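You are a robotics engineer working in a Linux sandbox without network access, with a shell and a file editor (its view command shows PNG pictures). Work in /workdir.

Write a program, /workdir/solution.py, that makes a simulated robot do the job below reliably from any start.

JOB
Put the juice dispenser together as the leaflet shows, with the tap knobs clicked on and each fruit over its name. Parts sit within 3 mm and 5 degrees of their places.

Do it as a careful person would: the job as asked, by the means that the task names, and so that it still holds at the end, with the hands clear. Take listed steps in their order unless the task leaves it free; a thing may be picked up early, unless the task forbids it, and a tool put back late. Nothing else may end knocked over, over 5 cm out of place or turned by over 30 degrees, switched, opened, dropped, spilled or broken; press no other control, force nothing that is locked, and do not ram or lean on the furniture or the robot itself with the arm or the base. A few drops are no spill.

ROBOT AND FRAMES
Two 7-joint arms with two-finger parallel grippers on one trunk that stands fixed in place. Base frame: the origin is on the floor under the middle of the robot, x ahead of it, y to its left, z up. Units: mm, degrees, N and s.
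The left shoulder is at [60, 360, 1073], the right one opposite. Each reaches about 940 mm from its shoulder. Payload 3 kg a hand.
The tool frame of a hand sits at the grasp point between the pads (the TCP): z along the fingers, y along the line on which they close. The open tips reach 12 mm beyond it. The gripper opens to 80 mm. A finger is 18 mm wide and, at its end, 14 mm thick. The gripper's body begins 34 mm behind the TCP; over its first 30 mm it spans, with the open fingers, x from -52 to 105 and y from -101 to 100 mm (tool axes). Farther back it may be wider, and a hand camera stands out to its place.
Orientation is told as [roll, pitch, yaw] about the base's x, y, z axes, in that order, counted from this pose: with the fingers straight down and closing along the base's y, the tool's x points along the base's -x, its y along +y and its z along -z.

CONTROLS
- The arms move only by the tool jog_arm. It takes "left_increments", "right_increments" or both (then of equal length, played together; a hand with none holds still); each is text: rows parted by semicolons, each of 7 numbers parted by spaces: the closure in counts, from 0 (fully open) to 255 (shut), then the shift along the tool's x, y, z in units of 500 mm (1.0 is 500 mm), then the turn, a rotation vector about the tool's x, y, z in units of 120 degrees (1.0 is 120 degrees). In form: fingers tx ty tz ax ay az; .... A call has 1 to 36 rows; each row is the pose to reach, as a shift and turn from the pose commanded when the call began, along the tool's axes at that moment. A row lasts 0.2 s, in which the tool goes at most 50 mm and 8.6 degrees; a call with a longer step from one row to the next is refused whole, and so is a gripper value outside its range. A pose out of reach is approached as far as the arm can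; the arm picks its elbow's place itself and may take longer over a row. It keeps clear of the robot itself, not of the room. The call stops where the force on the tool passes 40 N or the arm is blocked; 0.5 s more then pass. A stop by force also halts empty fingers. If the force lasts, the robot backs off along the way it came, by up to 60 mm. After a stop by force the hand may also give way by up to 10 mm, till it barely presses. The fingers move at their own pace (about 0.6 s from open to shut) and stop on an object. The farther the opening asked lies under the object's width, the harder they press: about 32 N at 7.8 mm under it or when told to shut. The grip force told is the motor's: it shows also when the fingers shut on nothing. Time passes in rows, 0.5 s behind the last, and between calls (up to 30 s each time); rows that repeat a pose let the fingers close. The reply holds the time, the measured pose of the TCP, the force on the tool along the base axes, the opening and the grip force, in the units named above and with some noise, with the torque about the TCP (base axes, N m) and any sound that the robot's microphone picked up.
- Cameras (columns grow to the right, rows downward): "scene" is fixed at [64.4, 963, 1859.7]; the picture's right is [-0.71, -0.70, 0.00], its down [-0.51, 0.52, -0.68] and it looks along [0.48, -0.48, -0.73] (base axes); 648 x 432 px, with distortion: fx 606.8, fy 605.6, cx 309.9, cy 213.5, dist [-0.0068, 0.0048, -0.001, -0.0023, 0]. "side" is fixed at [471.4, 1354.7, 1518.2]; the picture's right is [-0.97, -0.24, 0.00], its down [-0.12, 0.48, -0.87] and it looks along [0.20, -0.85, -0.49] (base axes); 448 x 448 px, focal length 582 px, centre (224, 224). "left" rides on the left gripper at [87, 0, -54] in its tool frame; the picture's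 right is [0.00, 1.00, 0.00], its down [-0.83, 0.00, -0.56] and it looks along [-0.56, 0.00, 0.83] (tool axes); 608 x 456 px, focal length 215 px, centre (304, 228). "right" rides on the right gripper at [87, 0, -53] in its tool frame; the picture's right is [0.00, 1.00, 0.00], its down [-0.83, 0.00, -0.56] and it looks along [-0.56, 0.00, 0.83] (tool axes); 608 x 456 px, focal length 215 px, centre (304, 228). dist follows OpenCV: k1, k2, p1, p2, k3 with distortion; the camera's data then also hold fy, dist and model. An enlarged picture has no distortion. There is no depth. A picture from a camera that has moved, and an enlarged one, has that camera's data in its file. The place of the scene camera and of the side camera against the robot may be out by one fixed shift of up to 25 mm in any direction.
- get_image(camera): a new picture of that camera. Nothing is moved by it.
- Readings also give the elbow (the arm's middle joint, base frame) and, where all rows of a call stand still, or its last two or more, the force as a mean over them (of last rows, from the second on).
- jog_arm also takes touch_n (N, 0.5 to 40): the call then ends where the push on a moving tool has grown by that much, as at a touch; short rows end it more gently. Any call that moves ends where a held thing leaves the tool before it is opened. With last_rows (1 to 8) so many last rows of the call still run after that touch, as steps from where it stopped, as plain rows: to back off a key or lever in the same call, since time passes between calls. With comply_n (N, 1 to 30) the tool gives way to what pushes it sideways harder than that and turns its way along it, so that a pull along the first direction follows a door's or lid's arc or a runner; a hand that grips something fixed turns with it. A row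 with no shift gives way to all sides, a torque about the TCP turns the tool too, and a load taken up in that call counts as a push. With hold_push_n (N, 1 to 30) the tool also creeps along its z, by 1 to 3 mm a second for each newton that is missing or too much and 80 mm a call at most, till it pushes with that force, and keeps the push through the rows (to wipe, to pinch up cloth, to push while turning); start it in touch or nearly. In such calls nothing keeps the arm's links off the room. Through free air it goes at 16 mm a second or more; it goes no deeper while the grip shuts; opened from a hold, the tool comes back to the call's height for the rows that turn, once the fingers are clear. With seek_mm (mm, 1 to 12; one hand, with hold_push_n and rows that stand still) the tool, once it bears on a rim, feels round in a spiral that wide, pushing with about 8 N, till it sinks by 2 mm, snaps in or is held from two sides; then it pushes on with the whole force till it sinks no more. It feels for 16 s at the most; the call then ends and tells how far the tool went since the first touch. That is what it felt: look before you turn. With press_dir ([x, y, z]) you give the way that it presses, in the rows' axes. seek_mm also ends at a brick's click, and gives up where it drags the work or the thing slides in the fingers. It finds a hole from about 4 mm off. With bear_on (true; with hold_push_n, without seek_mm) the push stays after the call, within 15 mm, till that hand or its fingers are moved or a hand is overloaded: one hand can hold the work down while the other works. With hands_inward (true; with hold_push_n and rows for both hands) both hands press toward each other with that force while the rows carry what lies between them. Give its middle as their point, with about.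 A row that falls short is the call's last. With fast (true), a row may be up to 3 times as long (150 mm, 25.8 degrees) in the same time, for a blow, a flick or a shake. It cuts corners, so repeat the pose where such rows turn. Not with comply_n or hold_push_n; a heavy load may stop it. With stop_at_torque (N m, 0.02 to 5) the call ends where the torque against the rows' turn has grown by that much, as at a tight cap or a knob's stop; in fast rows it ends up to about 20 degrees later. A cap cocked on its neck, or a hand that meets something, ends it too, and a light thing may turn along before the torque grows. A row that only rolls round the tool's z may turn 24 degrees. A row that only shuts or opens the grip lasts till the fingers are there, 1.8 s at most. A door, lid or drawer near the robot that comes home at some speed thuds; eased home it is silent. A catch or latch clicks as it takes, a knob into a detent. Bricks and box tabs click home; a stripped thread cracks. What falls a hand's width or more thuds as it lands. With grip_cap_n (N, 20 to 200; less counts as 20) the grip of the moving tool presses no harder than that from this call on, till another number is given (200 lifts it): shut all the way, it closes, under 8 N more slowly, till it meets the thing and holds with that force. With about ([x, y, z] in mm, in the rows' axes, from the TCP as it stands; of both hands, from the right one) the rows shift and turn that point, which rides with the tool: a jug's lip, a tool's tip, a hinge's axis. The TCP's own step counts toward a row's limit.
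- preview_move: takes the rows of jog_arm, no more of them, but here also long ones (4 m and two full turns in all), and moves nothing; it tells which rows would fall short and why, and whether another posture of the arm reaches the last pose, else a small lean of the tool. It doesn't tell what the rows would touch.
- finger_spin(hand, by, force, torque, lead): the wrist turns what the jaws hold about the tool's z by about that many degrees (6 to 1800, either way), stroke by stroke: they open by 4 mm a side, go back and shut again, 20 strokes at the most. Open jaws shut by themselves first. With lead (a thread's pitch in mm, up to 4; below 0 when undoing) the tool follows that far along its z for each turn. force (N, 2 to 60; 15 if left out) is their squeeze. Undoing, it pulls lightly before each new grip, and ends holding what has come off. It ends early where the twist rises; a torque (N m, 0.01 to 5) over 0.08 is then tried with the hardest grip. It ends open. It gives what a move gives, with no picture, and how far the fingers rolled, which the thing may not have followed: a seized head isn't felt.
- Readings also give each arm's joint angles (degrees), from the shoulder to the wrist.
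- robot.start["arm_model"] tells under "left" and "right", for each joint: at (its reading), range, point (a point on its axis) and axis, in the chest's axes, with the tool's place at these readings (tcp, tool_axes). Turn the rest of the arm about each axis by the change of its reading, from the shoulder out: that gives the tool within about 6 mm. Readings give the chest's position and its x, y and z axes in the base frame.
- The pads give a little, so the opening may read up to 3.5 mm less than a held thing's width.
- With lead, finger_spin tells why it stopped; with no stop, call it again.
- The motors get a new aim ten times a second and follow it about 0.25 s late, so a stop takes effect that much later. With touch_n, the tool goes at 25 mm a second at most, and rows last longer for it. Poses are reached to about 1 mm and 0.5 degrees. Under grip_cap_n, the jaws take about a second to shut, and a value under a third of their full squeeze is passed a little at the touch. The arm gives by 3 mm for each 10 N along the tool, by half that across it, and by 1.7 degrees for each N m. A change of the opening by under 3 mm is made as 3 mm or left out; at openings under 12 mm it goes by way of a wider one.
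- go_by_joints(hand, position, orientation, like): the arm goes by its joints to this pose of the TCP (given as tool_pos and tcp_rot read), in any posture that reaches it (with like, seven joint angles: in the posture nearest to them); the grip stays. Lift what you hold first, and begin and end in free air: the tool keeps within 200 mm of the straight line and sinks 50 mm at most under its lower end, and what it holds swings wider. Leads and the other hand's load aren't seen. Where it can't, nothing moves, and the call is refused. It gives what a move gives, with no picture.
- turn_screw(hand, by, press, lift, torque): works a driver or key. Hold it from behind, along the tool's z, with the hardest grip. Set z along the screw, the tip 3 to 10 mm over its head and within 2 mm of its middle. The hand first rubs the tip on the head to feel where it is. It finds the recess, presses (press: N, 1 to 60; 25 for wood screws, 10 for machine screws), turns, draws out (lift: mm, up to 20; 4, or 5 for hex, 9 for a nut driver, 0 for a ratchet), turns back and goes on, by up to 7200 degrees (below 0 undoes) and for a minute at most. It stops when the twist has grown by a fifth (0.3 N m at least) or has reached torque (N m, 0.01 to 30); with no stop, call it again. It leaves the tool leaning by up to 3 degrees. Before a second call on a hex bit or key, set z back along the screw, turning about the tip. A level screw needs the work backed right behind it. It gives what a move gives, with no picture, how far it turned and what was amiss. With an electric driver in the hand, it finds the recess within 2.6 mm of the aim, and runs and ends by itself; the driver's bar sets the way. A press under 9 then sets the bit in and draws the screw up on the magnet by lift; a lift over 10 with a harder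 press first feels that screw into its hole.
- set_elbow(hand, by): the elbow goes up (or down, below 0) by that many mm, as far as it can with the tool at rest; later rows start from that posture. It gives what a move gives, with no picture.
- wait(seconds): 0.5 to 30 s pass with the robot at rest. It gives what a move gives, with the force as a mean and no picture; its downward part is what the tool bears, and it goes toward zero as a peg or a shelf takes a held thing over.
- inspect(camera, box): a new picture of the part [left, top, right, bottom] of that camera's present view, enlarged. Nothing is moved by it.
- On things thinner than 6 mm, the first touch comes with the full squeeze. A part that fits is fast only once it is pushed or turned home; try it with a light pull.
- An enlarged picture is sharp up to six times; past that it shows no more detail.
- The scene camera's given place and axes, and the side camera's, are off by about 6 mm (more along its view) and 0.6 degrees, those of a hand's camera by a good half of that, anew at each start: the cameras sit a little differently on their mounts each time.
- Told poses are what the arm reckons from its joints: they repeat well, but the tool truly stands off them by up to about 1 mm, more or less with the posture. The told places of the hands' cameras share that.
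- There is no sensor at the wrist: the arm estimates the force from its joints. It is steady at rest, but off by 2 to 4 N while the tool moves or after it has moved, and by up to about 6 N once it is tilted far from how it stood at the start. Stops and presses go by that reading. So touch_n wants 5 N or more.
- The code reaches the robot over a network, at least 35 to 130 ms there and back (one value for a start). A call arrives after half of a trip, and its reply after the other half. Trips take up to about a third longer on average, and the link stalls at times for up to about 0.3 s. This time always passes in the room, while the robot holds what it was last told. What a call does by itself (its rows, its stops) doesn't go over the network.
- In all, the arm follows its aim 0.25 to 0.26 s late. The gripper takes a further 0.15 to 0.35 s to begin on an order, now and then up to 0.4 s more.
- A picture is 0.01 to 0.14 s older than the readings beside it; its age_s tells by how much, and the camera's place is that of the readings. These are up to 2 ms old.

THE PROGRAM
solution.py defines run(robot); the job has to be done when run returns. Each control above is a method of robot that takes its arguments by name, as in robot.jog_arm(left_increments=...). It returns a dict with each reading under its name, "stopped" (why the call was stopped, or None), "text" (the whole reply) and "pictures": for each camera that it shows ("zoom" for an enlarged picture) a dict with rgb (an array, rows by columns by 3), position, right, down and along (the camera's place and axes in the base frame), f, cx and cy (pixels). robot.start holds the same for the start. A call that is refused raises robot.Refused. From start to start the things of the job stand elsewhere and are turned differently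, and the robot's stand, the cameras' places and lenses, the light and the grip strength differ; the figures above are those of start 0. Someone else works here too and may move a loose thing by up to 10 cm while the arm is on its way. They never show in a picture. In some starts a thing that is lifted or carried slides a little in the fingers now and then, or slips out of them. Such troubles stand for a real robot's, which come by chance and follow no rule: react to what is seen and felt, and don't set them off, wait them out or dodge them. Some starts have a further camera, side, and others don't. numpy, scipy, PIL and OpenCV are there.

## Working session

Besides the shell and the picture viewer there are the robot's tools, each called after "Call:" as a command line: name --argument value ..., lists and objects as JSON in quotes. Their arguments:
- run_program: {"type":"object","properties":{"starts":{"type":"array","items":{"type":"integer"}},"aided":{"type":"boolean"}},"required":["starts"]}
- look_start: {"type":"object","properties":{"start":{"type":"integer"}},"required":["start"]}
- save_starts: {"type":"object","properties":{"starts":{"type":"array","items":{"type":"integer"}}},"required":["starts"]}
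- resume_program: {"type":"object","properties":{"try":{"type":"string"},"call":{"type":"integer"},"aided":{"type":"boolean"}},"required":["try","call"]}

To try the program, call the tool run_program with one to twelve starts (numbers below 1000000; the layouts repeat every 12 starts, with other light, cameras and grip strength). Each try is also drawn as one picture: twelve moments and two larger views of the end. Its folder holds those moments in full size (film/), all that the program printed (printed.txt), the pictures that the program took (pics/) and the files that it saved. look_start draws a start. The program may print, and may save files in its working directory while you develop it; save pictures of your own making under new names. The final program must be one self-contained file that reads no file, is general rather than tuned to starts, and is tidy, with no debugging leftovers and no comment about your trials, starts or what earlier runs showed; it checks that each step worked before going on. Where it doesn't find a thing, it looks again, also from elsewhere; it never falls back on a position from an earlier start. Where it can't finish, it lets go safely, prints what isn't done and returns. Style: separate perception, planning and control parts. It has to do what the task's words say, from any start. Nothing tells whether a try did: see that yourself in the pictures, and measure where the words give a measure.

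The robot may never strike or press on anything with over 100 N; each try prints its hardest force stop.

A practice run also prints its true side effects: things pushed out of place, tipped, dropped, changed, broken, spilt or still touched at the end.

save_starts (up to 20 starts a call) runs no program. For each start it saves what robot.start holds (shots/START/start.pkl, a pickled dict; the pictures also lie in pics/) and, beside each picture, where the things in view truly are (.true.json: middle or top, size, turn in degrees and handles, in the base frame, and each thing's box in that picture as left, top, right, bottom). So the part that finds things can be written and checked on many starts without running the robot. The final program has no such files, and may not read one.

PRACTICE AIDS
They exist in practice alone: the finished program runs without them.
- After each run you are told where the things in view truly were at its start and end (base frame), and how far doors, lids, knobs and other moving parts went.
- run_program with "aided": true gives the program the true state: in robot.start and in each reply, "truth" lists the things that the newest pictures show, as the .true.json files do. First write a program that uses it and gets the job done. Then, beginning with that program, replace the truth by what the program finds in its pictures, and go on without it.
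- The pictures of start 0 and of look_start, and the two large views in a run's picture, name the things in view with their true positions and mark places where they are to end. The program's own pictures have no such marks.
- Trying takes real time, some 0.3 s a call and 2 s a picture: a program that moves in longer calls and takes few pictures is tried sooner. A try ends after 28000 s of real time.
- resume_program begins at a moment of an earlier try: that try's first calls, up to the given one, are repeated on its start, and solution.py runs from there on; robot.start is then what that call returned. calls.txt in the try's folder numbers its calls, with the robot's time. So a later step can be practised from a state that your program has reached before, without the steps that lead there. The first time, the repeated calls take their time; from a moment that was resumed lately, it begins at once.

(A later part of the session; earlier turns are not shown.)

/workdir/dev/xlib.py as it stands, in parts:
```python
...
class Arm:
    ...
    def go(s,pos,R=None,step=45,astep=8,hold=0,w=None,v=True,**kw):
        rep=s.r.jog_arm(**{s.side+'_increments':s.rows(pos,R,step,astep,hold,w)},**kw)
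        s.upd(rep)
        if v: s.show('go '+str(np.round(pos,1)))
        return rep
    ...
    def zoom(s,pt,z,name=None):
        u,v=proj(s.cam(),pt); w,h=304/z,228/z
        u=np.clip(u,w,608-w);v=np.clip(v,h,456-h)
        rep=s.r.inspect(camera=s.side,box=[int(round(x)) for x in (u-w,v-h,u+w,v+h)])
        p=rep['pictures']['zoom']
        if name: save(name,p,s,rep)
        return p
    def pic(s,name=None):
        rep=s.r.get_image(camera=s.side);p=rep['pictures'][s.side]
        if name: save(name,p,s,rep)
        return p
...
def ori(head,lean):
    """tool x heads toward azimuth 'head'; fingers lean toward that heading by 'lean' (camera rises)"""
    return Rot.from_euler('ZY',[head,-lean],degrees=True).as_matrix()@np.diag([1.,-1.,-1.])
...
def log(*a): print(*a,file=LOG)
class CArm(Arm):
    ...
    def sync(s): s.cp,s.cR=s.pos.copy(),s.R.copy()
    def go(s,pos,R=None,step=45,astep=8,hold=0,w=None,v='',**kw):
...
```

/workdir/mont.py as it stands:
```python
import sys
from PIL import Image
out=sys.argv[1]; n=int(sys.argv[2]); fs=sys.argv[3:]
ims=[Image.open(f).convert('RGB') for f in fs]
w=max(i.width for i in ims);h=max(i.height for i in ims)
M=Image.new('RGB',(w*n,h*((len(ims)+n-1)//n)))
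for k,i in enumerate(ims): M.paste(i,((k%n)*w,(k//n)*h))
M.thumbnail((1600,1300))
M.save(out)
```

View /tmp/m.png

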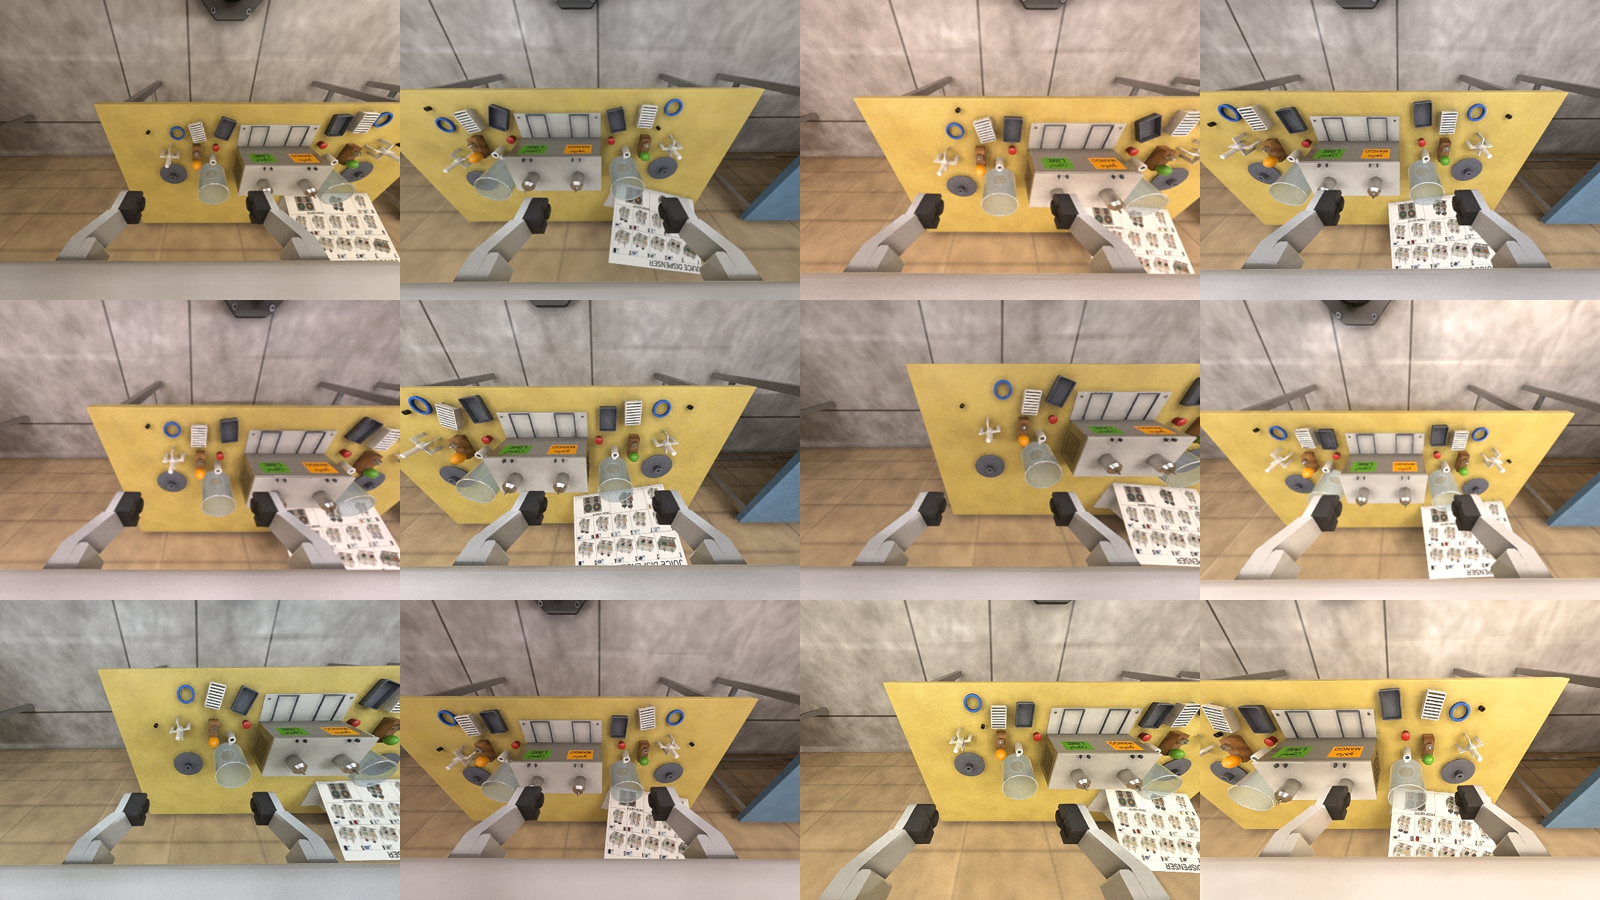

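```bash
cd /workdir; cat > dev/e9.py <<'EOF'
def run(robot):
    y0=np.mean([t['centre'][1] for t in robot.start['truth'] if t['name']=='dispenser bowl'])
    y0=min((0,100,200),key=lambda v:min(abs(v+k-y0) for k in(0,240,-240)))
    arms={1:CArm(robot,'left'),-1:CArm(robot,'right')}
    arms[-1].go([430,-400,1130])
    for sg,A in arms.items():
        n=A.side[0]
        def cam(eye,head,lean):
            R=ori(head,lean);A.sync();A.go(np.array(eye,float)-R@[87,0,-54],R,hold=1)
        az=np.degrees(np.arctan2(y0+sg*50-sg*360,700))
        cam([450,y0+sg*70,1050],180,-10);A.pic(n+'W');A.zoom([715,y0,815],2.2,n+'A')
        cam([610,y0+sg*210,1110],az+sg*100,5);A.zoom([730,y0,820],2,n+'B')
        cam([720,y0+sg*50,1130],az,25);A.zoom([750,y0,860],2,n+'C')
        az=np.degrees(np.arctan2(y0+sg*340-sg*360,700))
        cam([800,y0+sg*340,1100],az,34);A.zoom([830,y0+sg*340,740],2,n+'D')
        cam([620,y0+sg*340,1060],az,34);A.zoom([670,y0+sg*340,740],2,n+'E');A.pic(n+'V')
        for k in(1,-1): A.zoom(A.pos+A.R@[0,k*46,0],6,n+'F'+'ab'[k<0])
        if sg>0:
            for rows in('0 0.2 0 0.2 0 0 0;0 0.6 0 0.6 0 0 0','0 0.05 0 0 0 0 0'):
                r=robot.preview_move(left_increments=rows);log({k:v for k,v in r.items() if k!='truth'})
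            A.go([430,430,1130])
EOF
cat dev/xlib.py dev/e9.py > solution.py
```

```text
(no output)
```

Call:
run_program --starts '[0,1,3,5,6,7,8,11]' --aided true

```text
start 0: the program ran to its end; ended at 34 s after 32 calls; force stops 0; side effects: none; picture: runs/011_start0/film.png
truly, at the start (base frame, mm): drip pan middle [611.0, 303.0, 751.0], turned -87.0 degrees; drip grid middle [597.0, 377.0, 754.0], turned -91.0 degrees; bowl seal middle [592.0, 452.0, 746.0], turned -98.0 degrees; paddle bearing middle [697.0, 594.0, 748.0], turned -63.0 degrees; dispenser bowl middle [826.0, 340.0, 802.0], turned -90.0 degrees; stirring paddle middle [705.0, 503.0, 790.0], turned -95.0 degrees; bowl lid middle [843.0, 516.0, 756.0], turned -74.0 degrees; tap piston middle [713.0, 405.0, 769.0], turned -90.0 degrees; mango topper middle [757.0, -205.0, 787.0], turned -90.0 degrees; drip pan middle [625.0, -101.0, 751.0], turned -108.0 degrees; drip grid middle [635.0, -201.0, 754.0], turned -76.0 degrees; bowl seal middle [645.0, -277.0, 746.0], turned -91.0 degrees; paddle bearing middle [640.0, -384.0, 748.0], turned -67.0 degrees; dispenser bowl middle [826.0, -140.0, 802.0], turned -90.0 degrees; stirring paddle middle [727.0, -309.0, 790.0], turned -94.0 degrees; bowl lid middle [852.0, -312.0, 756.0], turned -90.0 degrees
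truly, at the end (base frame, mm): drip pan middle [611.0, 303.0, 751.0], turned -87.0 degrees; drip grid middle [597.0, 377.0, 754.0], turned -91.0 degrees; bowl seal middle [592.0, 452.0, 746.0], turned -98.0 degrees; paddle bearing middle [697.0, 594.0, 748.0], turned -63.0 degrees; dispenser bowl middle [826.0, 340.0, 802.0], turned -90.0 degrees; stirring paddle middle [705.0, 503.0, 790.0], turned -95.0 degrees; bowl lid middle [843.0, 516.0, 756.0], turned -74.0 degrees; tap piston middle [713.0, 405.0, 769.0], turned -90.0 degrees; mango topper middle [757.0, -205.0, 787.0], turned -90.0 degrees; drip pan middle [625.0, -101.0, 751.0], turned -108.0 degrees; drip grid middle [635.0, -201.0, 754.0], turned -76.0 degrees; bowl seal middle [645.0, -277.0, 746.0], turned -91.0 degrees; paddle bearing middle [640.0, -384.0, 748.0], turned -67.0 degrees; dispenser bowl middle [826.0, -140.0, 802.0], turned -90.0 degrees; stirring paddle middle [727.0, -309.0, 790.0], turned -94.0 degrees; bowl lid middle [852.0, -312.0, 756.0], turned -90.0 degrees

start 1: the program ran to its end; ended at 34 s after 32 calls; force stops 0; side effects: none; picture: runs/011_start1/film.png
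truly, at the start (base frame, mm): drip pan middle [635.0, 198.0, 751.0], turned -77.0 degrees; drip grid middle [619.0, 294.0, 754.0], turned -95.0 degrees; bowl seal middle [595.0, 380.0, 746.0], turned -91.0 degrees; paddle bearing middle [666.0, 347.0, 748.0], turned -111.0 degrees; dispenser bowl middle [826.0, 240.0, 802.0], turned -90.0 degrees; stirring paddle middle [729.0, 399.0, 790.0], turned -85.0 degrees; bowl lid middle [855.0, 407.0, 756.0], turned -89.0 degrees; tap piston middle [713.0, 305.0, 769.0], turned -90.0 degrees; mango topper middle [757.0, -305.0, 787.0], turned -90.0 degrees; drip pan middle [626.0, -194.0, 751.0], turned -113.0 degrees; drip grid middle [634.0, -292.0, 754.0], turned -78.0 degrees; bowl seal middle [652.0, -393.0, 746.0], turned -106.0 degrees; paddle bearing middle [594.0, -412.0, 748.0], turned -89.0 degrees; dispenser bowl middle [826.0, -240.0, 802.0], turned -90.0 degrees; stirring paddle middle [783.0, -391.0, 790.0], turned -70.0 degrees; bowl lid middle [927.0, -396.0, 756.0], turned -86.0 degrees
truly, at the end (base frame, mm): drip pan middle [635.0, 198.0, 751.0], turned -77.0 degrees; drip grid middle [619.0, 294.0, 754.0], turned -95.0 degrees; bowl seal middle [595.0, 380.0, 746.0], turned -91.0 degrees; paddle bearing middle [666.0, 347.0, 748.0], turned -111.0 degrees; dispenser bowl middle [826.0, 240.0, 802.0], turned -90.0 degrees; stirring paddle middle [729.0, 399.0, 790.0], turned -85.0 degrees; bowl lid middle [855.0, 407.0, 756.0], turned -89.0 degrees; tap piston middle [713.0, 305.0, 769.0], turned -90.0 degrees; mango topper middle [757.0, -305.0, 787.0], turned -90.0 degrees; drip pan middle [626.0, -194.0, 751.0], turned -113.0 degrees; drip grid middle [634.0, -292.0, 754.0], turned -78.0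 degrees; bowl seal middle [652.0, -393.0, 746.0], turned -106.0 degrees; paddle bearing middle [594.0, -412.0, 748.0], turned -89.0 degrees; dispenser bowl middle [826.0, -240.0, 802.0], turned -90.0 degrees; stirring paddle middle [783.0, -391.0, 790.0], turned -70.0 degrees; bowl lid middle [927.0, -396.0, 756.0], turned -86.0 degrees

start 3: the program ran to its end; ended at 34 s after 32 calls; force stops 0; side effects: none; picture: runs/011_start3/film.png
truly, at the start (base frame, mm): drip pan middle [603.0, 318.0, 751.0], turned -83.0 degrees; drip grid middle [628.0, 399.0, 754.0], turned -88.0 degrees; bowl seal middle [600.0, 489.0, 746.0], turned -95.0 degrees; paddle bearing middle [612.0, 595.0, 748.0], turned -61.0 degrees; dispenser bowl middle [826.0, 340.0, 802.0], turned -90.0 degrees; stirring paddle middle [705.0, 519.0, 790.0], turned -84.0 degrees; bowl lid middle [842.0, 521.0, 756.0], turned -93.0 degrees; tap piston middle [713.0, 405.0, 769.0], turned -90.0 degrees; mango topper middle [757.0, -205.0, 787.0], turned -90.0 degrees; drip pan middle [623.0, -100.0, 751.0], turned -80.0 degrees; drip grid middle [613.0, -207.0, 754.0], turned -83.0 degrees; bowl seal middle [600.0, -290.0, 746.0], turned -81.0 degrees; paddle bearing middle [637.0, -372.0, 748.0], turned -126.0 degrees; dispenser bowl middle [826.0, -140.0, 802.0], turned -90.0 degrees; stirring paddle middle [704.0, -290.0, 790.0], turned -93.0 degrees; bowl lid middle [861.0, -317.0, 756.0], turned -105.0 degrees
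truly, at the end (base frame, mm): drip pan middle [603.0, 318.0, 751.0], turned -83.0 degrees; drip grid middle [628.0, 399.0, 754.0], turned -88.0 degrees; bowl seal middle [600.0, 489.0, 746.0], turned -95.0 degrees; paddle bearing middle [612.0, 595.0, 748.0], turned -61.0 degrees; dispenser bowl middle [826.0, 340.0, 802.0], turned -90.0 degrees; stirring paddle middle [705.0, 519.0, 790.0], turned -84.0 degrees; bowl lid middle [842.0, 521.0, 756.0], turned -93.0 degrees; tap piston middle [713.0, 405.0, 769.0], turned -90.0 degrees; mango topper middle [757.0, -205.0, 787.0], turned -90.0 degrees; drip pan middle [623.0, -100.0, 751.0], turned -80.0 degrees; drip grid middle [613.0, -207.0, 754.0], turned -83.0 degrees; bowl seal middle [600.0, -290.0, 746.0], turned -81.0 degrees; paddle bearing middle [637.0, -372.0, 748.0], turned -126.0 degrees; dispenser bowl middle [826.0, -140.0, 802.0], turned -90.0 degrees; stirring paddle middle [704.0, -290.0, 790.0], turned -93.0 degrees; bowl lid middle [861.0, -317.0, 756.0], turned -105.0 degrees

start 5: the program ran to its end; ended at 38 s after 32 calls; force stops 0; side effects: none; picture: runs/011_start5/film.png
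truly, at the start (base frame, mm): drip pan middle [633.0, 312.0, 751.0], turned -90.0 degrees; drip grid middle [611.0, 389.0, 754.0], turned -86.0 degrees; bowl seal middle [602.0, 481.0, 746.0], turned -67.0 degrees; paddle bearing middle [597.0, 568.0, 748.0], turned -98.0 degrees; dispenser bowl middle [826.0, 340.0, 802.0], turned -90.0 degrees; stirring paddle middle [711.0, 512.0, 790.0], turned -80.0 degrees; bowl lid middle [841.0, 517.0, 756.0], turned -91.0 degrees; tap piston middle [713.0, 405.0, 769.0], turned -90.0 degrees; mango topper middle [757.0, -205.0, 787.0], turned -90.0 degrees; drip pan middle [602.0, -96.0, 751.0], turned -83.0 degrees; drip grid middle [622.0, -187.0, 754.0], turned -111.0 degrees; bowl seal middle [590.0, -267.0, 746.0], turned -87.0 degrees; paddle bearing middle [610.0, -324.0, 748.0], turned -77.0 degrees; dispenser bowl middle [826.0, -140.0, 802.0], turned -90.0 degrees; stirring paddle middle [716.0, -314.0, 790.0], turned -68.0 degrees; bowl lid middle [894.0, -328.0, 756.0], turned -76.0 degrees
truly, at the end (base frame, mm): drip pan middle [633.0, 312.0, 751.0], turned -90.0 degrees; drip grid middle [611.0, 389.0, 754.0], turned -86.0 degrees; bowl seal middle [602.0, 481.0, 746.0], turned -67.0 degrees; paddle bearing middle [597.0, 568.0, 748.0], turned -98.0 degrees; dispenser bowl middle [826.0, 340.0, 802.0], turned -90.0 degrees; stirring paddle middle [711.0, 512.0, 790.0], turned -80.0 degrees; bowl lid middle [841.0, 517.0, 756.0], turned -91.0 degrees; tap piston middle [713.0, 405.0, 769.0], turned -90.0 degrees; mango topper middle [757.0, -205.0, 787.0], turned -90.0 degrees; drip pan middle [602.0, -96.0, 751.0], turned -83.0 degrees; drip grid middle [622.0, -187.0, 754.0], turned -111.0 degrees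; bowl seal middle [590.0, -267.0, 746.0], turned -87.0 degrees; paddle bearing middle [610.0, -324.0, 748.0], turned -77.0 degrees; dispenser bowl middle [826.0, -140.0, 802.0], turned -90.0 degrees; stirring paddle middle [716.0, -314.0, 790.0], turned -68.0 degrees; bowl lid middle [894.0, -328.0, 756.0], turned -76.0 degrees

start 6: the program ran to its end; ended at 38 s after 32 calls; force stops 0; side effects: none; picture: runs/011_start6/film.png
truly, at the start (base frame, mm): drip pan middle [612.0, 320.0, 751.0], turned -89.0 degrees; drip grid middle [626.0, 403.0, 754.0], turned -73.0 degrees; bowl seal middle [593.0, 502.0, 746.0], turned -87.0 degrees; paddle bearing middle [688.0, 558.0, 748.0], turned -112.0 degrees; dispenser bowl middle [826.0, 340.0, 802.0], turned -90.0 degrees; stirring paddle middle [716.0, 492.0, 790.0], turned -91.0 degrees; bowl lid middle [881.0, 494.0, 756.0], turned -73.0 degrees; tap piston middle [713.0, 405.0, 769.0], turned -90.0 degrees; mango topper middle [757.0, -205.0, 787.0], turned -90.0 degrees; drip pan middle [612.0, -103.0, 751.0], turned -109.0 degrees; drip grid middle [640.0, -188.0, 754.0], turned -94.0 degrees; bowl seal middle [607.0, -275.0, 746.0], turned -70.0 degrees; paddle bearing middle [655.0, -405.0, 748.0], turned -100.0 degrees; dispenser bowl middle [826.0, -140.0, 802.0], turned -90.0 degrees; stirring paddle middle [732.0, -318.0, 790.0], turned -80.0 degrees; bowl lid middle [911.0, -326.0, 756.0], turned -118.0 degrees
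truly, at the end (base frame, mm): drip pan middle [612.0, 320.0, 751.0], turned -89.0 degrees; drip grid middle [626.0, 403.0, 754.0], turned -73.0 degrees; bowl seal middle [593.0, 502.0, 746.0], turned -87.0 degrees; paddle bearing middle [688.0, 558.0, 748.0], turned -112.0 degrees; dispenser bowl middle [826.0, 340.0, 802.0], turned -90.0 degrees; stirring paddle middle [716.0, 492.0, 790.0], turned -91.0 degrees; bowl lid middle [881.0, 494.0, 756.0], turned -73.0 degrees; tap piston middle [713.0, 405.0, 769.0], turned -90.0 degrees; mango topper middle [757.0, -205.0, 787.0], turned -90.0 degrees; drip pan middle [612.0, -103.0, 751.0], turned -109.0 degrees; drip grid middle [640.0, -188.0, 754.0], turned -94.0 degrees; bowl seal middle [607.0, -275.0, 746.0], turned -70.0 degrees; paddle bearing middle [655.0, -405.0, 748.0], turned -100.0 degrees; dispenser bowl middle [826.0, -140.0, 802.0], turned -90.0 degrees; stirring paddle middle [732.0, -318.0, 790.0], turned -80.0 degrees; bowl lid middle [911.0, -326.0, 756.0], turned -118.0 degrees

start 7: the program ran to its end; ended at 35 s after 32 calls; force stops 0; side effects: none; picture: runs/011_start7/film.png
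truly, at the start (base frame, mm): drip pan middle [619.0, 396.0, 751.0], turned -88.0 degrees; drip grid middle [633.0, 470.0, 754.0], turned -89.0 degrees; bowl seal middle [616.0, 547.0, 746.0], turned -107.0 degrees; paddle bearing middle [741.0, 707.0, 748.0], turned -122.0 degrees; dispenser bowl middle [826.0, 440.0, 802.0], turned -90.0 degrees; stirring paddle middle [712.0, 614.0, 790.0], turned -104.0 degrees; bowl lid middle [901.0, 613.0, 756.0], turned -94.0 degrees; tap piston middle [713.0, 505.0, 769.0], turned -90.0 degrees; mango topper middle [757.0, -105.0, 787.0], turned -90.0 degrees; drip pan middle [633.0, -9.0, 751.0], turned -90.0 degrees; drip grid middle [625.0, -81.0, 754.0], turned -88.0 degrees; bowl seal middle [611.0, -183.0, 746.0], turned -88.0 degrees; paddle bearing middle [598.0, -253.0, 748.0], turned -58.0 degrees; dispenser bowl middle [826.0, -40.0, 802.0], turned -90.0 degrees; stirring paddle middle [709.0, -203.0, 790.0], turned -72.0 degrees; bowl lid middle [877.0, -210.0, 756.0], turned -58.0 degrees
truly, at the end (base frame, mm): drip pan middle [619.0, 396.0, 751.0], turned -88.0 degrees; drip grid middle [633.0, 470.0, 754.0], turned -89.0 degrees; bowl seal middle [616.0, 547.0, 746.0], turned -107.0 degrees; paddle bearing middle [741.0, 707.0, 748.0], turned -122.0 degrees; dispenser bowl middle [826.0, 440.0, 802.0], turned -90.0 degrees; stirring paddle middle [712.0, 614.0, 790.0], turned -104.0 degrees; bowl lid middle [901.0, 613.0, 756.0], turned -94.0 degrees; tap piston middle [713.0, 505.0, 769.0], turned -90.0 degrees; mango topper middle [757.0, -105.0, 787.0], turned -90.0 degrees; drip pan middle [633.0, -9.0, 751.0], turned -90.0 degrees; drip grid middle [625.0, -81.0, 754.0], turned -88.0 degrees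; bowl seal middle [611.0, -183.0, 746.0], turned -88.0 degrees; paddle bearing middle [598.0, -253.0, 748.0], turned -58.0 degrees; dispenser bowl middle [826.0, -40.0, 802.0], turned -90.0 degrees; stirring paddle middle [709.0, -203.0, 790.0], turned -72.0 degrees; bowl lid middle [877.0, -210.0, 756.0], turned -58.0 degrees

start 8: the program ran to its end; ended at 40 s after 32 calls; force stops 0; side effects: none; picture: runs/011_start8/film.png
truly, at the start (base frame, mm): drip pan middle [616.0, 305.0, 751.0], turned -106.0 degrees; drip grid middle [631.0, 385.0, 754.0], turned -92.0 degrees; bowl seal middle [599.0, 498.0, 746.0], turned -99.0 degrees; paddle bearing middle [613.0, 597.0, 748.0], turned -65.0 degrees; dispenser bowl middle [826.0, 340.0, 802.0], turned -90.0 degrees; stirring paddle middle [707.0, 508.0, 790.0], turned -84.0 degrees; bowl lid middle [906.0, 523.0, 756.0], turned -102.0 degrees; tap piston middle [713.0, 405.0, 769.0], turned -90.0 degrees; mango topper middle [757.0, -205.0, 787.0], turned -90.0 degrees; drip pan middle [632.0, -112.0, 751.0], turned -111.0 degrees; drip grid middle [613.0, -205.0, 754.0], turned -103.0 degrees; bowl seal middle [610.0, -296.0, 746.0], turned -100.0 degrees; paddle bearing middle [714.0, -408.0, 748.0], turned -124.0 degrees; dispenser bowl middle [826.0, -140.0, 802.0], turned -90.0 degrees; stirring paddle middle [717.0, -320.0, 790.0], turned -78.0 degrees; bowl lid middle [894.0, -303.0, 756.0], turned -75.0 degrees
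truly, at the end (base frame, mm): drip pan middle [616.0, 305.0, 751.0], turned -106.0 degrees; drip grid middle [631.0, 385.0, 754.0], turned -92.0 degrees; bowl seal middle [599.0, 498.0, 746.0], turned -99.0 degrees; paddle bearing middle [613.0, 597.0, 748.0], turned -65.0 degrees; dispenser bowl middle [826.0, 340.0, 802.0], turned -90.0 degrees; stirring paddle middle [707.0, 508.0, 790.0], turned -84.0 degrees; bowl lid middle [906.0, 523.0, 756.0], turned -102.0 degrees; tap piston middle [713.0, 405.0, 769.0], turned -90.0 degrees; mango topper middle [757.0, -205.0, 787.0], turned -90.0 degrees; drip pan middle [632.0, -112.0, 751.0], turned -111.0 degrees; drip grid middle [613.0, -205.0, 754.0], turned -103.0 degrees; bowl seal middle [610.0, -296.0, 746.0], turned -100.0 degrees; paddle bearing middle [714.0, -408.0, 748.0], turned -124.0 degrees; dispenser bowl middle [826.0, -140.0, 802.0], turned -90.0 degrees; stirring paddle middle [717.0, -320.0, 790.0], turned -78.0 degrees; bowl lid middle [894.0, -303.0, 756.0], turned -75.0 degrees

start 11: the program ran to its end; ended at 37 s after 32 calls; force stops 0; side effects: none; picture: runs/011_start11/film.png
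truly, at the start (base frame, mm): drip pan middle [599.0, 293.0, 751.0], turned -86.0 degrees; drip grid middle [599.0, 405.0, 754.0], turned -99.0 degrees; bowl seal middle [622.0, 486.0, 746.0], turned -72.0 degrees; paddle bearing middle [613.0, 544.0, 748.0], turned -99.0 degrees; dispenser bowl middle [826.0, 340.0, 802.0], turned -90.0 degrees; stirring paddle middle [721.0, 531.0, 790.0], turned -64.0 degrees; bowl lid middle [851.0, 531.0, 756.0], turned -92.0 degrees; tap piston middle [713.0, 405.0, 769.0], turned -90.0 degrees; mango topper middle [757.0, -205.0, 787.0], turned -90.0 degrees; drip pan middle [638.0, -90.0, 751.0], turned -91.0 degrees; drip grid middle [632.0, -187.0, 754.0], turned -105.0 degrees; bowl seal middle [593.0, -280.0, 746.0], turned -86.0 degrees; paddle bearing middle [688.0, -246.0, 748.0], turned -101.0 degrees; dispenser bowl middle [826.0, -140.0, 802.0], turned -90.0 degrees; stirring paddle middle [722.0, -325.0, 790.0], turned -106.0 degrees; bowl lid middle [855.0, -322.0, 756.0], turned -90.0 degrees
truly, at the end (base frame, mm): drip pan middle [599.0, 293.0, 751.0], turned -86.0 degrees; drip grid middle [599.0, 405.0, 754.0], turned -99.0 degrees; bowl seal middle [622.0, 486.0, 746.0], turned -72.0 degrees; paddle bearing middle [613.0, 544.0, 748.0], turned -99.0 degrees; dispenser bowl middle [826.0, 340.0, 802.0], turned -90.0 degrees; stirring paddle middle [721.0, 531.0, 790.0], turned -64.0 degrees; bowl lid middle [851.0, 531.0, 756.0], turned -92.0 degrees; tap piston middle [713.0, 405.0, 769.0], turned -90.0 degrees; mango topper middle [757.0, -205.0, 787.0], turned -90.0 degrees; drip pan middle [638.0, -90.0, 751.0], turned -91.0 degrees; drip grid middle [632.0, -187.0, 754.0], turned -105.0 degrees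; bowl seal middle [593.0, -280.0, 746.0], turned -86.0 degrees; paddle bearing middle [688.0, -246.0, 748.0], turned -101.0 degrees; dispenser bowl middle [826.0, -140.0, 802.0], turned -90.0 degrees; stirring paddle middle [722.0, -325.0, 790.0], turned -106.0 degrees; bowl lid middle [855.0, -322.0, 756.0], turned -90.0 degrees
```

```bash
cd /workdir; cat runs/011_start0/log.txt; grep -h -v "^{" runs/011*/log.txt; python3 mont.py /tmp/m.png 4 runs/011_start7/r{W,A,B,C,D,E,Fa,Fb}.png
```

```text
{'stopped': None, 'text': 'left hand would fall short: row 2 (row 2: the arm is stretched; short by 35.0 mm and 0.0 degrees; no clear posture reaches the last pose from here)', 'left hand would fall short': 'row 2 (row 2: the arm is stretched; short by 35.0 mm and 0.0 degrees; no clear posture reaches the last pose from here)', 'pictures': {}}
{'stopped': None, 'text': 'every row is in reach', 'every row is in reach': '', 'pictures': {}}
```

View /tmp/m.png

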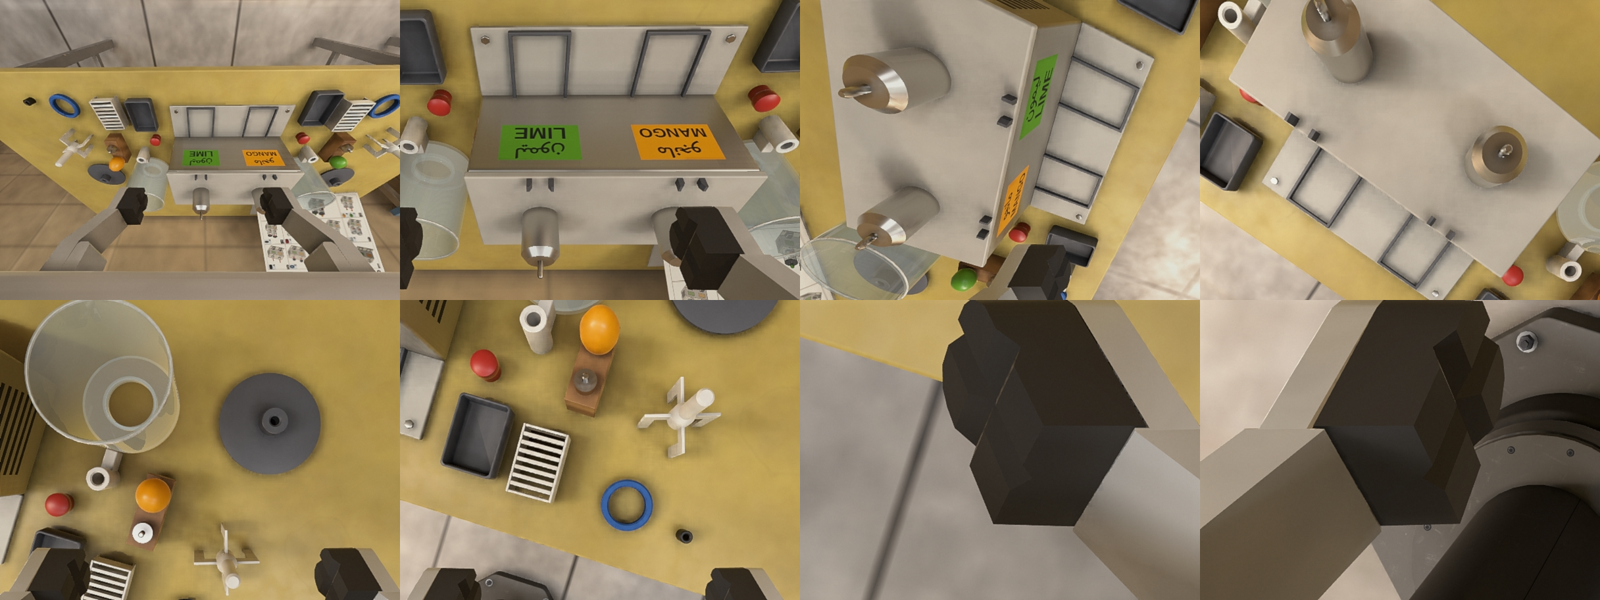

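```bash
cd /workdir; sed -n 1,22p dev/ba2.py | cut -c1-420; sed -n 1,22p dev/ba3.py | cut -c1-520
```

```text
__name__='x'
exec(open('/workdir/dev/ba1.py').read())
D=dict(tx0=-72.7,tx1=72.7,ty=145.7,tz=130,sx=-162.5,sy=144.5,sz=4,fy=72,fw=29,fb=3.,fx=-156,fz=11,py=72,pr=20,pz=173,pr2=14,pz2=180,nr=3,nz=196,lx=-72,ly0=29.5,ly1=114.5,lz0=57.5,lz1=107.5)
mode=sys.argv[1]
sets=[]
for s in(2,4,10):
    for h in 'lr':
        vs=[]
        for f in sorted(glob.glob(f'/workdir/runs/006_start{s}/{h}[0-689]*.pkl')):
            p=ld(f[:-4]);v=View(p,NOMINAL_MOUNT,80.);v.name=f'{s}'+f.split('/')[-1][:-4];v.tcp=p['tcp']
            v.dR=np.degrees(Rotation.from_matrix(v.tool[:3,:3]@p['R'].T).as_rotvec())
            v.tool[:3,3]=p['tcp']
            if mode=='R': v.tool[:3,:3]=p['R']
            vs.append(v)
        sets.append(dict(views=vs,mount=NOMINAL_MOUNT.copy(),pose=make_pose([775,0,740]),name=f'{s}{h}'))
keys=list(D)
R=[12,10,8,6,5,5,5,4,3,3,2]
for it,reach in enumerate(R):
    nk=len(keys);N=nk+12*len(sets);H=np.zeros((N,N));b=np.zeros(N);rep=[]
    for i,S in enumerate(sets):
        for v in S['views']:
            v.mount=S['mount'];pose=S['pose']
__name__='x'
exec(open('/workdir/dev/rect.py').read())
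def tray(d):
    a,b,h,t=d['a'],d['b'],d['h'],d['t']
    return Shape([Box((-a,a),(k*b,k*(b-t)),(0,h)) for k in(1,-1)]+[Box((k*a,k*(a-t)),(-b,b),(0,h)) for k in(1,-1)]+[Box((-a+1,a-1),(-b+1,b-1),(0,4))])
def grid(d):
    a,b,h,t=d['a'],d['b'],d['h'],d['t']
    return Shape([Box((-a,a),(k*b,k*(b-t)),(0,h)) for k in(1,-1)]+[Box((k*a,k*(a-t)),(-b+t,b-t),(d['e'],h)) for k in(1,-1)]+[Box((k*d['p']-d['w'],k*d['p']+d['w']),(-b+t,b-t),(d['s0'],d['s1'])) for k in range(-3,4)])
def paddle(d):
    s=[Lathe([(0,d['z0']),(d['r'],d['z0']),(d['r'],d['z1']),(d['s'],d['z2']),(d['s'],d['z3']),(d['s2'],d['h']),(0,d['h'])])]
    for k in(1,-1):
        for span,zs in(((k*10,k*d['R']),(d['a0'],d['a1'])),((k*d['l'],k*d['R']),(0,d['a0']+1))):
            s+=[Box(span,(-d['t'],d['t']),zs),Box((-d['t'],d['t']),span,zs)]
    return Shape(s)
def bowl(d):
    return Shape([Lathe([(d['ri'],0),(d['ro'],0),(d['ro'],d['h']),(d['ri'],d['h'])],opaque=False),Lathe([(d['b'],0),(d['t'],0),(d['t'],d['th']),(d['c'],d['th']),(d['b'],d['cz'])],(-d['x'],0)),Box((-84,-58),(-d['w'],d['w']),(0,d['bh']))])
L=lambda f:(lambda d:Shape([Lathe(eval(f,{},d))]))
P={'pan':(tray,dict(a=40,b=28,h=22,t=3),'drip pan'),
'grid':(grid,dict(a=36,b=24,h=28,t=2.4,e=12,p=8.6,w=2.2,s0=24,s1=28),'drip grid'),
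'seal':(L('[(i+1,0),(o-1.5,0),(o,c0),(o,c1),(o2,h),(i2,h),(i,c2),(i,1.5)]'),dict(i=20.3,o=27.3,o2=25.8,i2=21.5,h=12,c0=2,c1=10,c2=10.5),'bowl seal'),
'bearing':(L('[(4.5,0),(o-.8,0),(o,.8),(o,c1),(o2,h),(i2,h),(i,c2),(i,1.5)]'),dict(i=3.3,o=6.7,o2=5.5,i2=4.4,h=16,c1=14.5,c2=14.8),'paddle bearing'),
'paddle':(paddle,dict(z0=30,r=11,z1=46.5,s=7,z2=54,z3=97.5,s2=5.3,h=100,R=36,a0=33,a1=45.5,l=24,t=1.5),'stirring paddle'),
```

```bash
cd /workdir; sed -n 1,16p dev/ba1.py | cut -c1-400; sed -n 23,32p dev/ba3.py | cut -c1-300; ls dev/src
```

```text
exec(open('/workdir/dev/ba.py').read())
D=dict(tx0=-71,tx1=75.5,ty=146,tz=128,sx=-160.5,sy=146,sz=3,fy=70,fw=29.3,fb=4.,fx=-153,fz=8,py=70,pr=20,pz=170,pr2=14,pz2=180,nr=3,nz=196,lx=-69,ly0=28,ly1=114,lz0=55,lz1=105,
  m1y=9.3,m1x=9,m2y=8.2,m2z=-7,m3x=-9,m4z=11.,m5y=0.)
def base(d):
    s=[Box((d['tx0'],d['tx1']),(-d['ty'],d['ty']),(d['tz']-6,d['tz'])),Box((d['lx'],d['tx1']-2),(-d['sy'],d['sy']),(0,d['tz']-3)),Box((d['sx'],d['lx']+1),(-d['sy'],d['sy']),(0,d['sz']))];m=[]
    for k in(1,-1):
        y=k*d['fy']
        for j in(1,-1): s.append(Box((d['fx']-d['fb'],d['lx']+1),(y+j*d['fw'],y+j*(d['fw']+d['fb'])),(d['sz'],d['fz'])))
        s.append(Box((d['fx']-d['fb'],d['fx']),(y-d['fw']-1,y+d['fw']+1),(d['sz'],d['fz'])))
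        s.append(Lathe([(0,d['tz']),(d['pr'],d['tz']),(d['pr'],d['pz']),(d['pr2'],d['pz2']),(d['nr'],d['pz2']),(d['nr'],d['nz']-1.5),(d['nr']-1.2,d['nz']),(0,d['nz'])],(0,k*d['py'])))
        c=[(d['lx']-.1,k*a,b) for a,b in((d['ly0'],d['lz0']),(d['ly1'],d['lz0']),(d['ly1'],d['lz1']),(d['ly0'],d['lz1']))]
        m+=list(zip(c,c[1:]+c[:1]))
    return Shape(s,m)
def pads(d,w):
    m=[]
    for k in(1,-1):
'lid':(L('[(0,7),(R,7),(R,z1),(k,z2),(k,h),(c,h),(i,c2),(i,15),(0,15)]'),dict(R=62,z1=10,k=13,z2=15,h=33,c=6.8,i=5.2,c2=31.5),'bowl lid'),
'piston':(L('[(0,z0),(r,z0),(r,z1),(p,z1),(p,z2),(p2,h),(0,h)]'),dict(z0=36,r=11,z1=46,p=2.9,z2=55,p2=1.8,h=57),(713,305)),
'lime':(L('[(0,36),(10,36),(r1,42),(r2,z2),(r3,z3),(5,68),(0,69)]'),dict(r1=16,r2=17,z2=53,r3=13,z3=64),(757,305)),
'block':(lambda d:Shape([Box((-d['a'],d['a']),(-d['b'],d['b']),(0,d['h']))]),dict(a=42,b=16,h=36),(735,305)),
'bowl':(bowl,dict(ri=56,ro=59,h=125,b=6.8,t=12.5,th=44,c=8.3,cz=42.5,x=95,w=6,bh=36),(850,240)),
'knob':(L('[(0,0),(r0,0),(r0,11),(r,z1),(r,z2),(r2,z3),(0,z3+.5)]'),dict(r0=11.5,r=13.3,z1=13,z2=21,r2=9,z3=24.5),None)}
ims=[]
for nm,(build,D,src) in P.items():
    sets=[]
    for s in(2,4,10):
10_geometry.py
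30_edges.py
```

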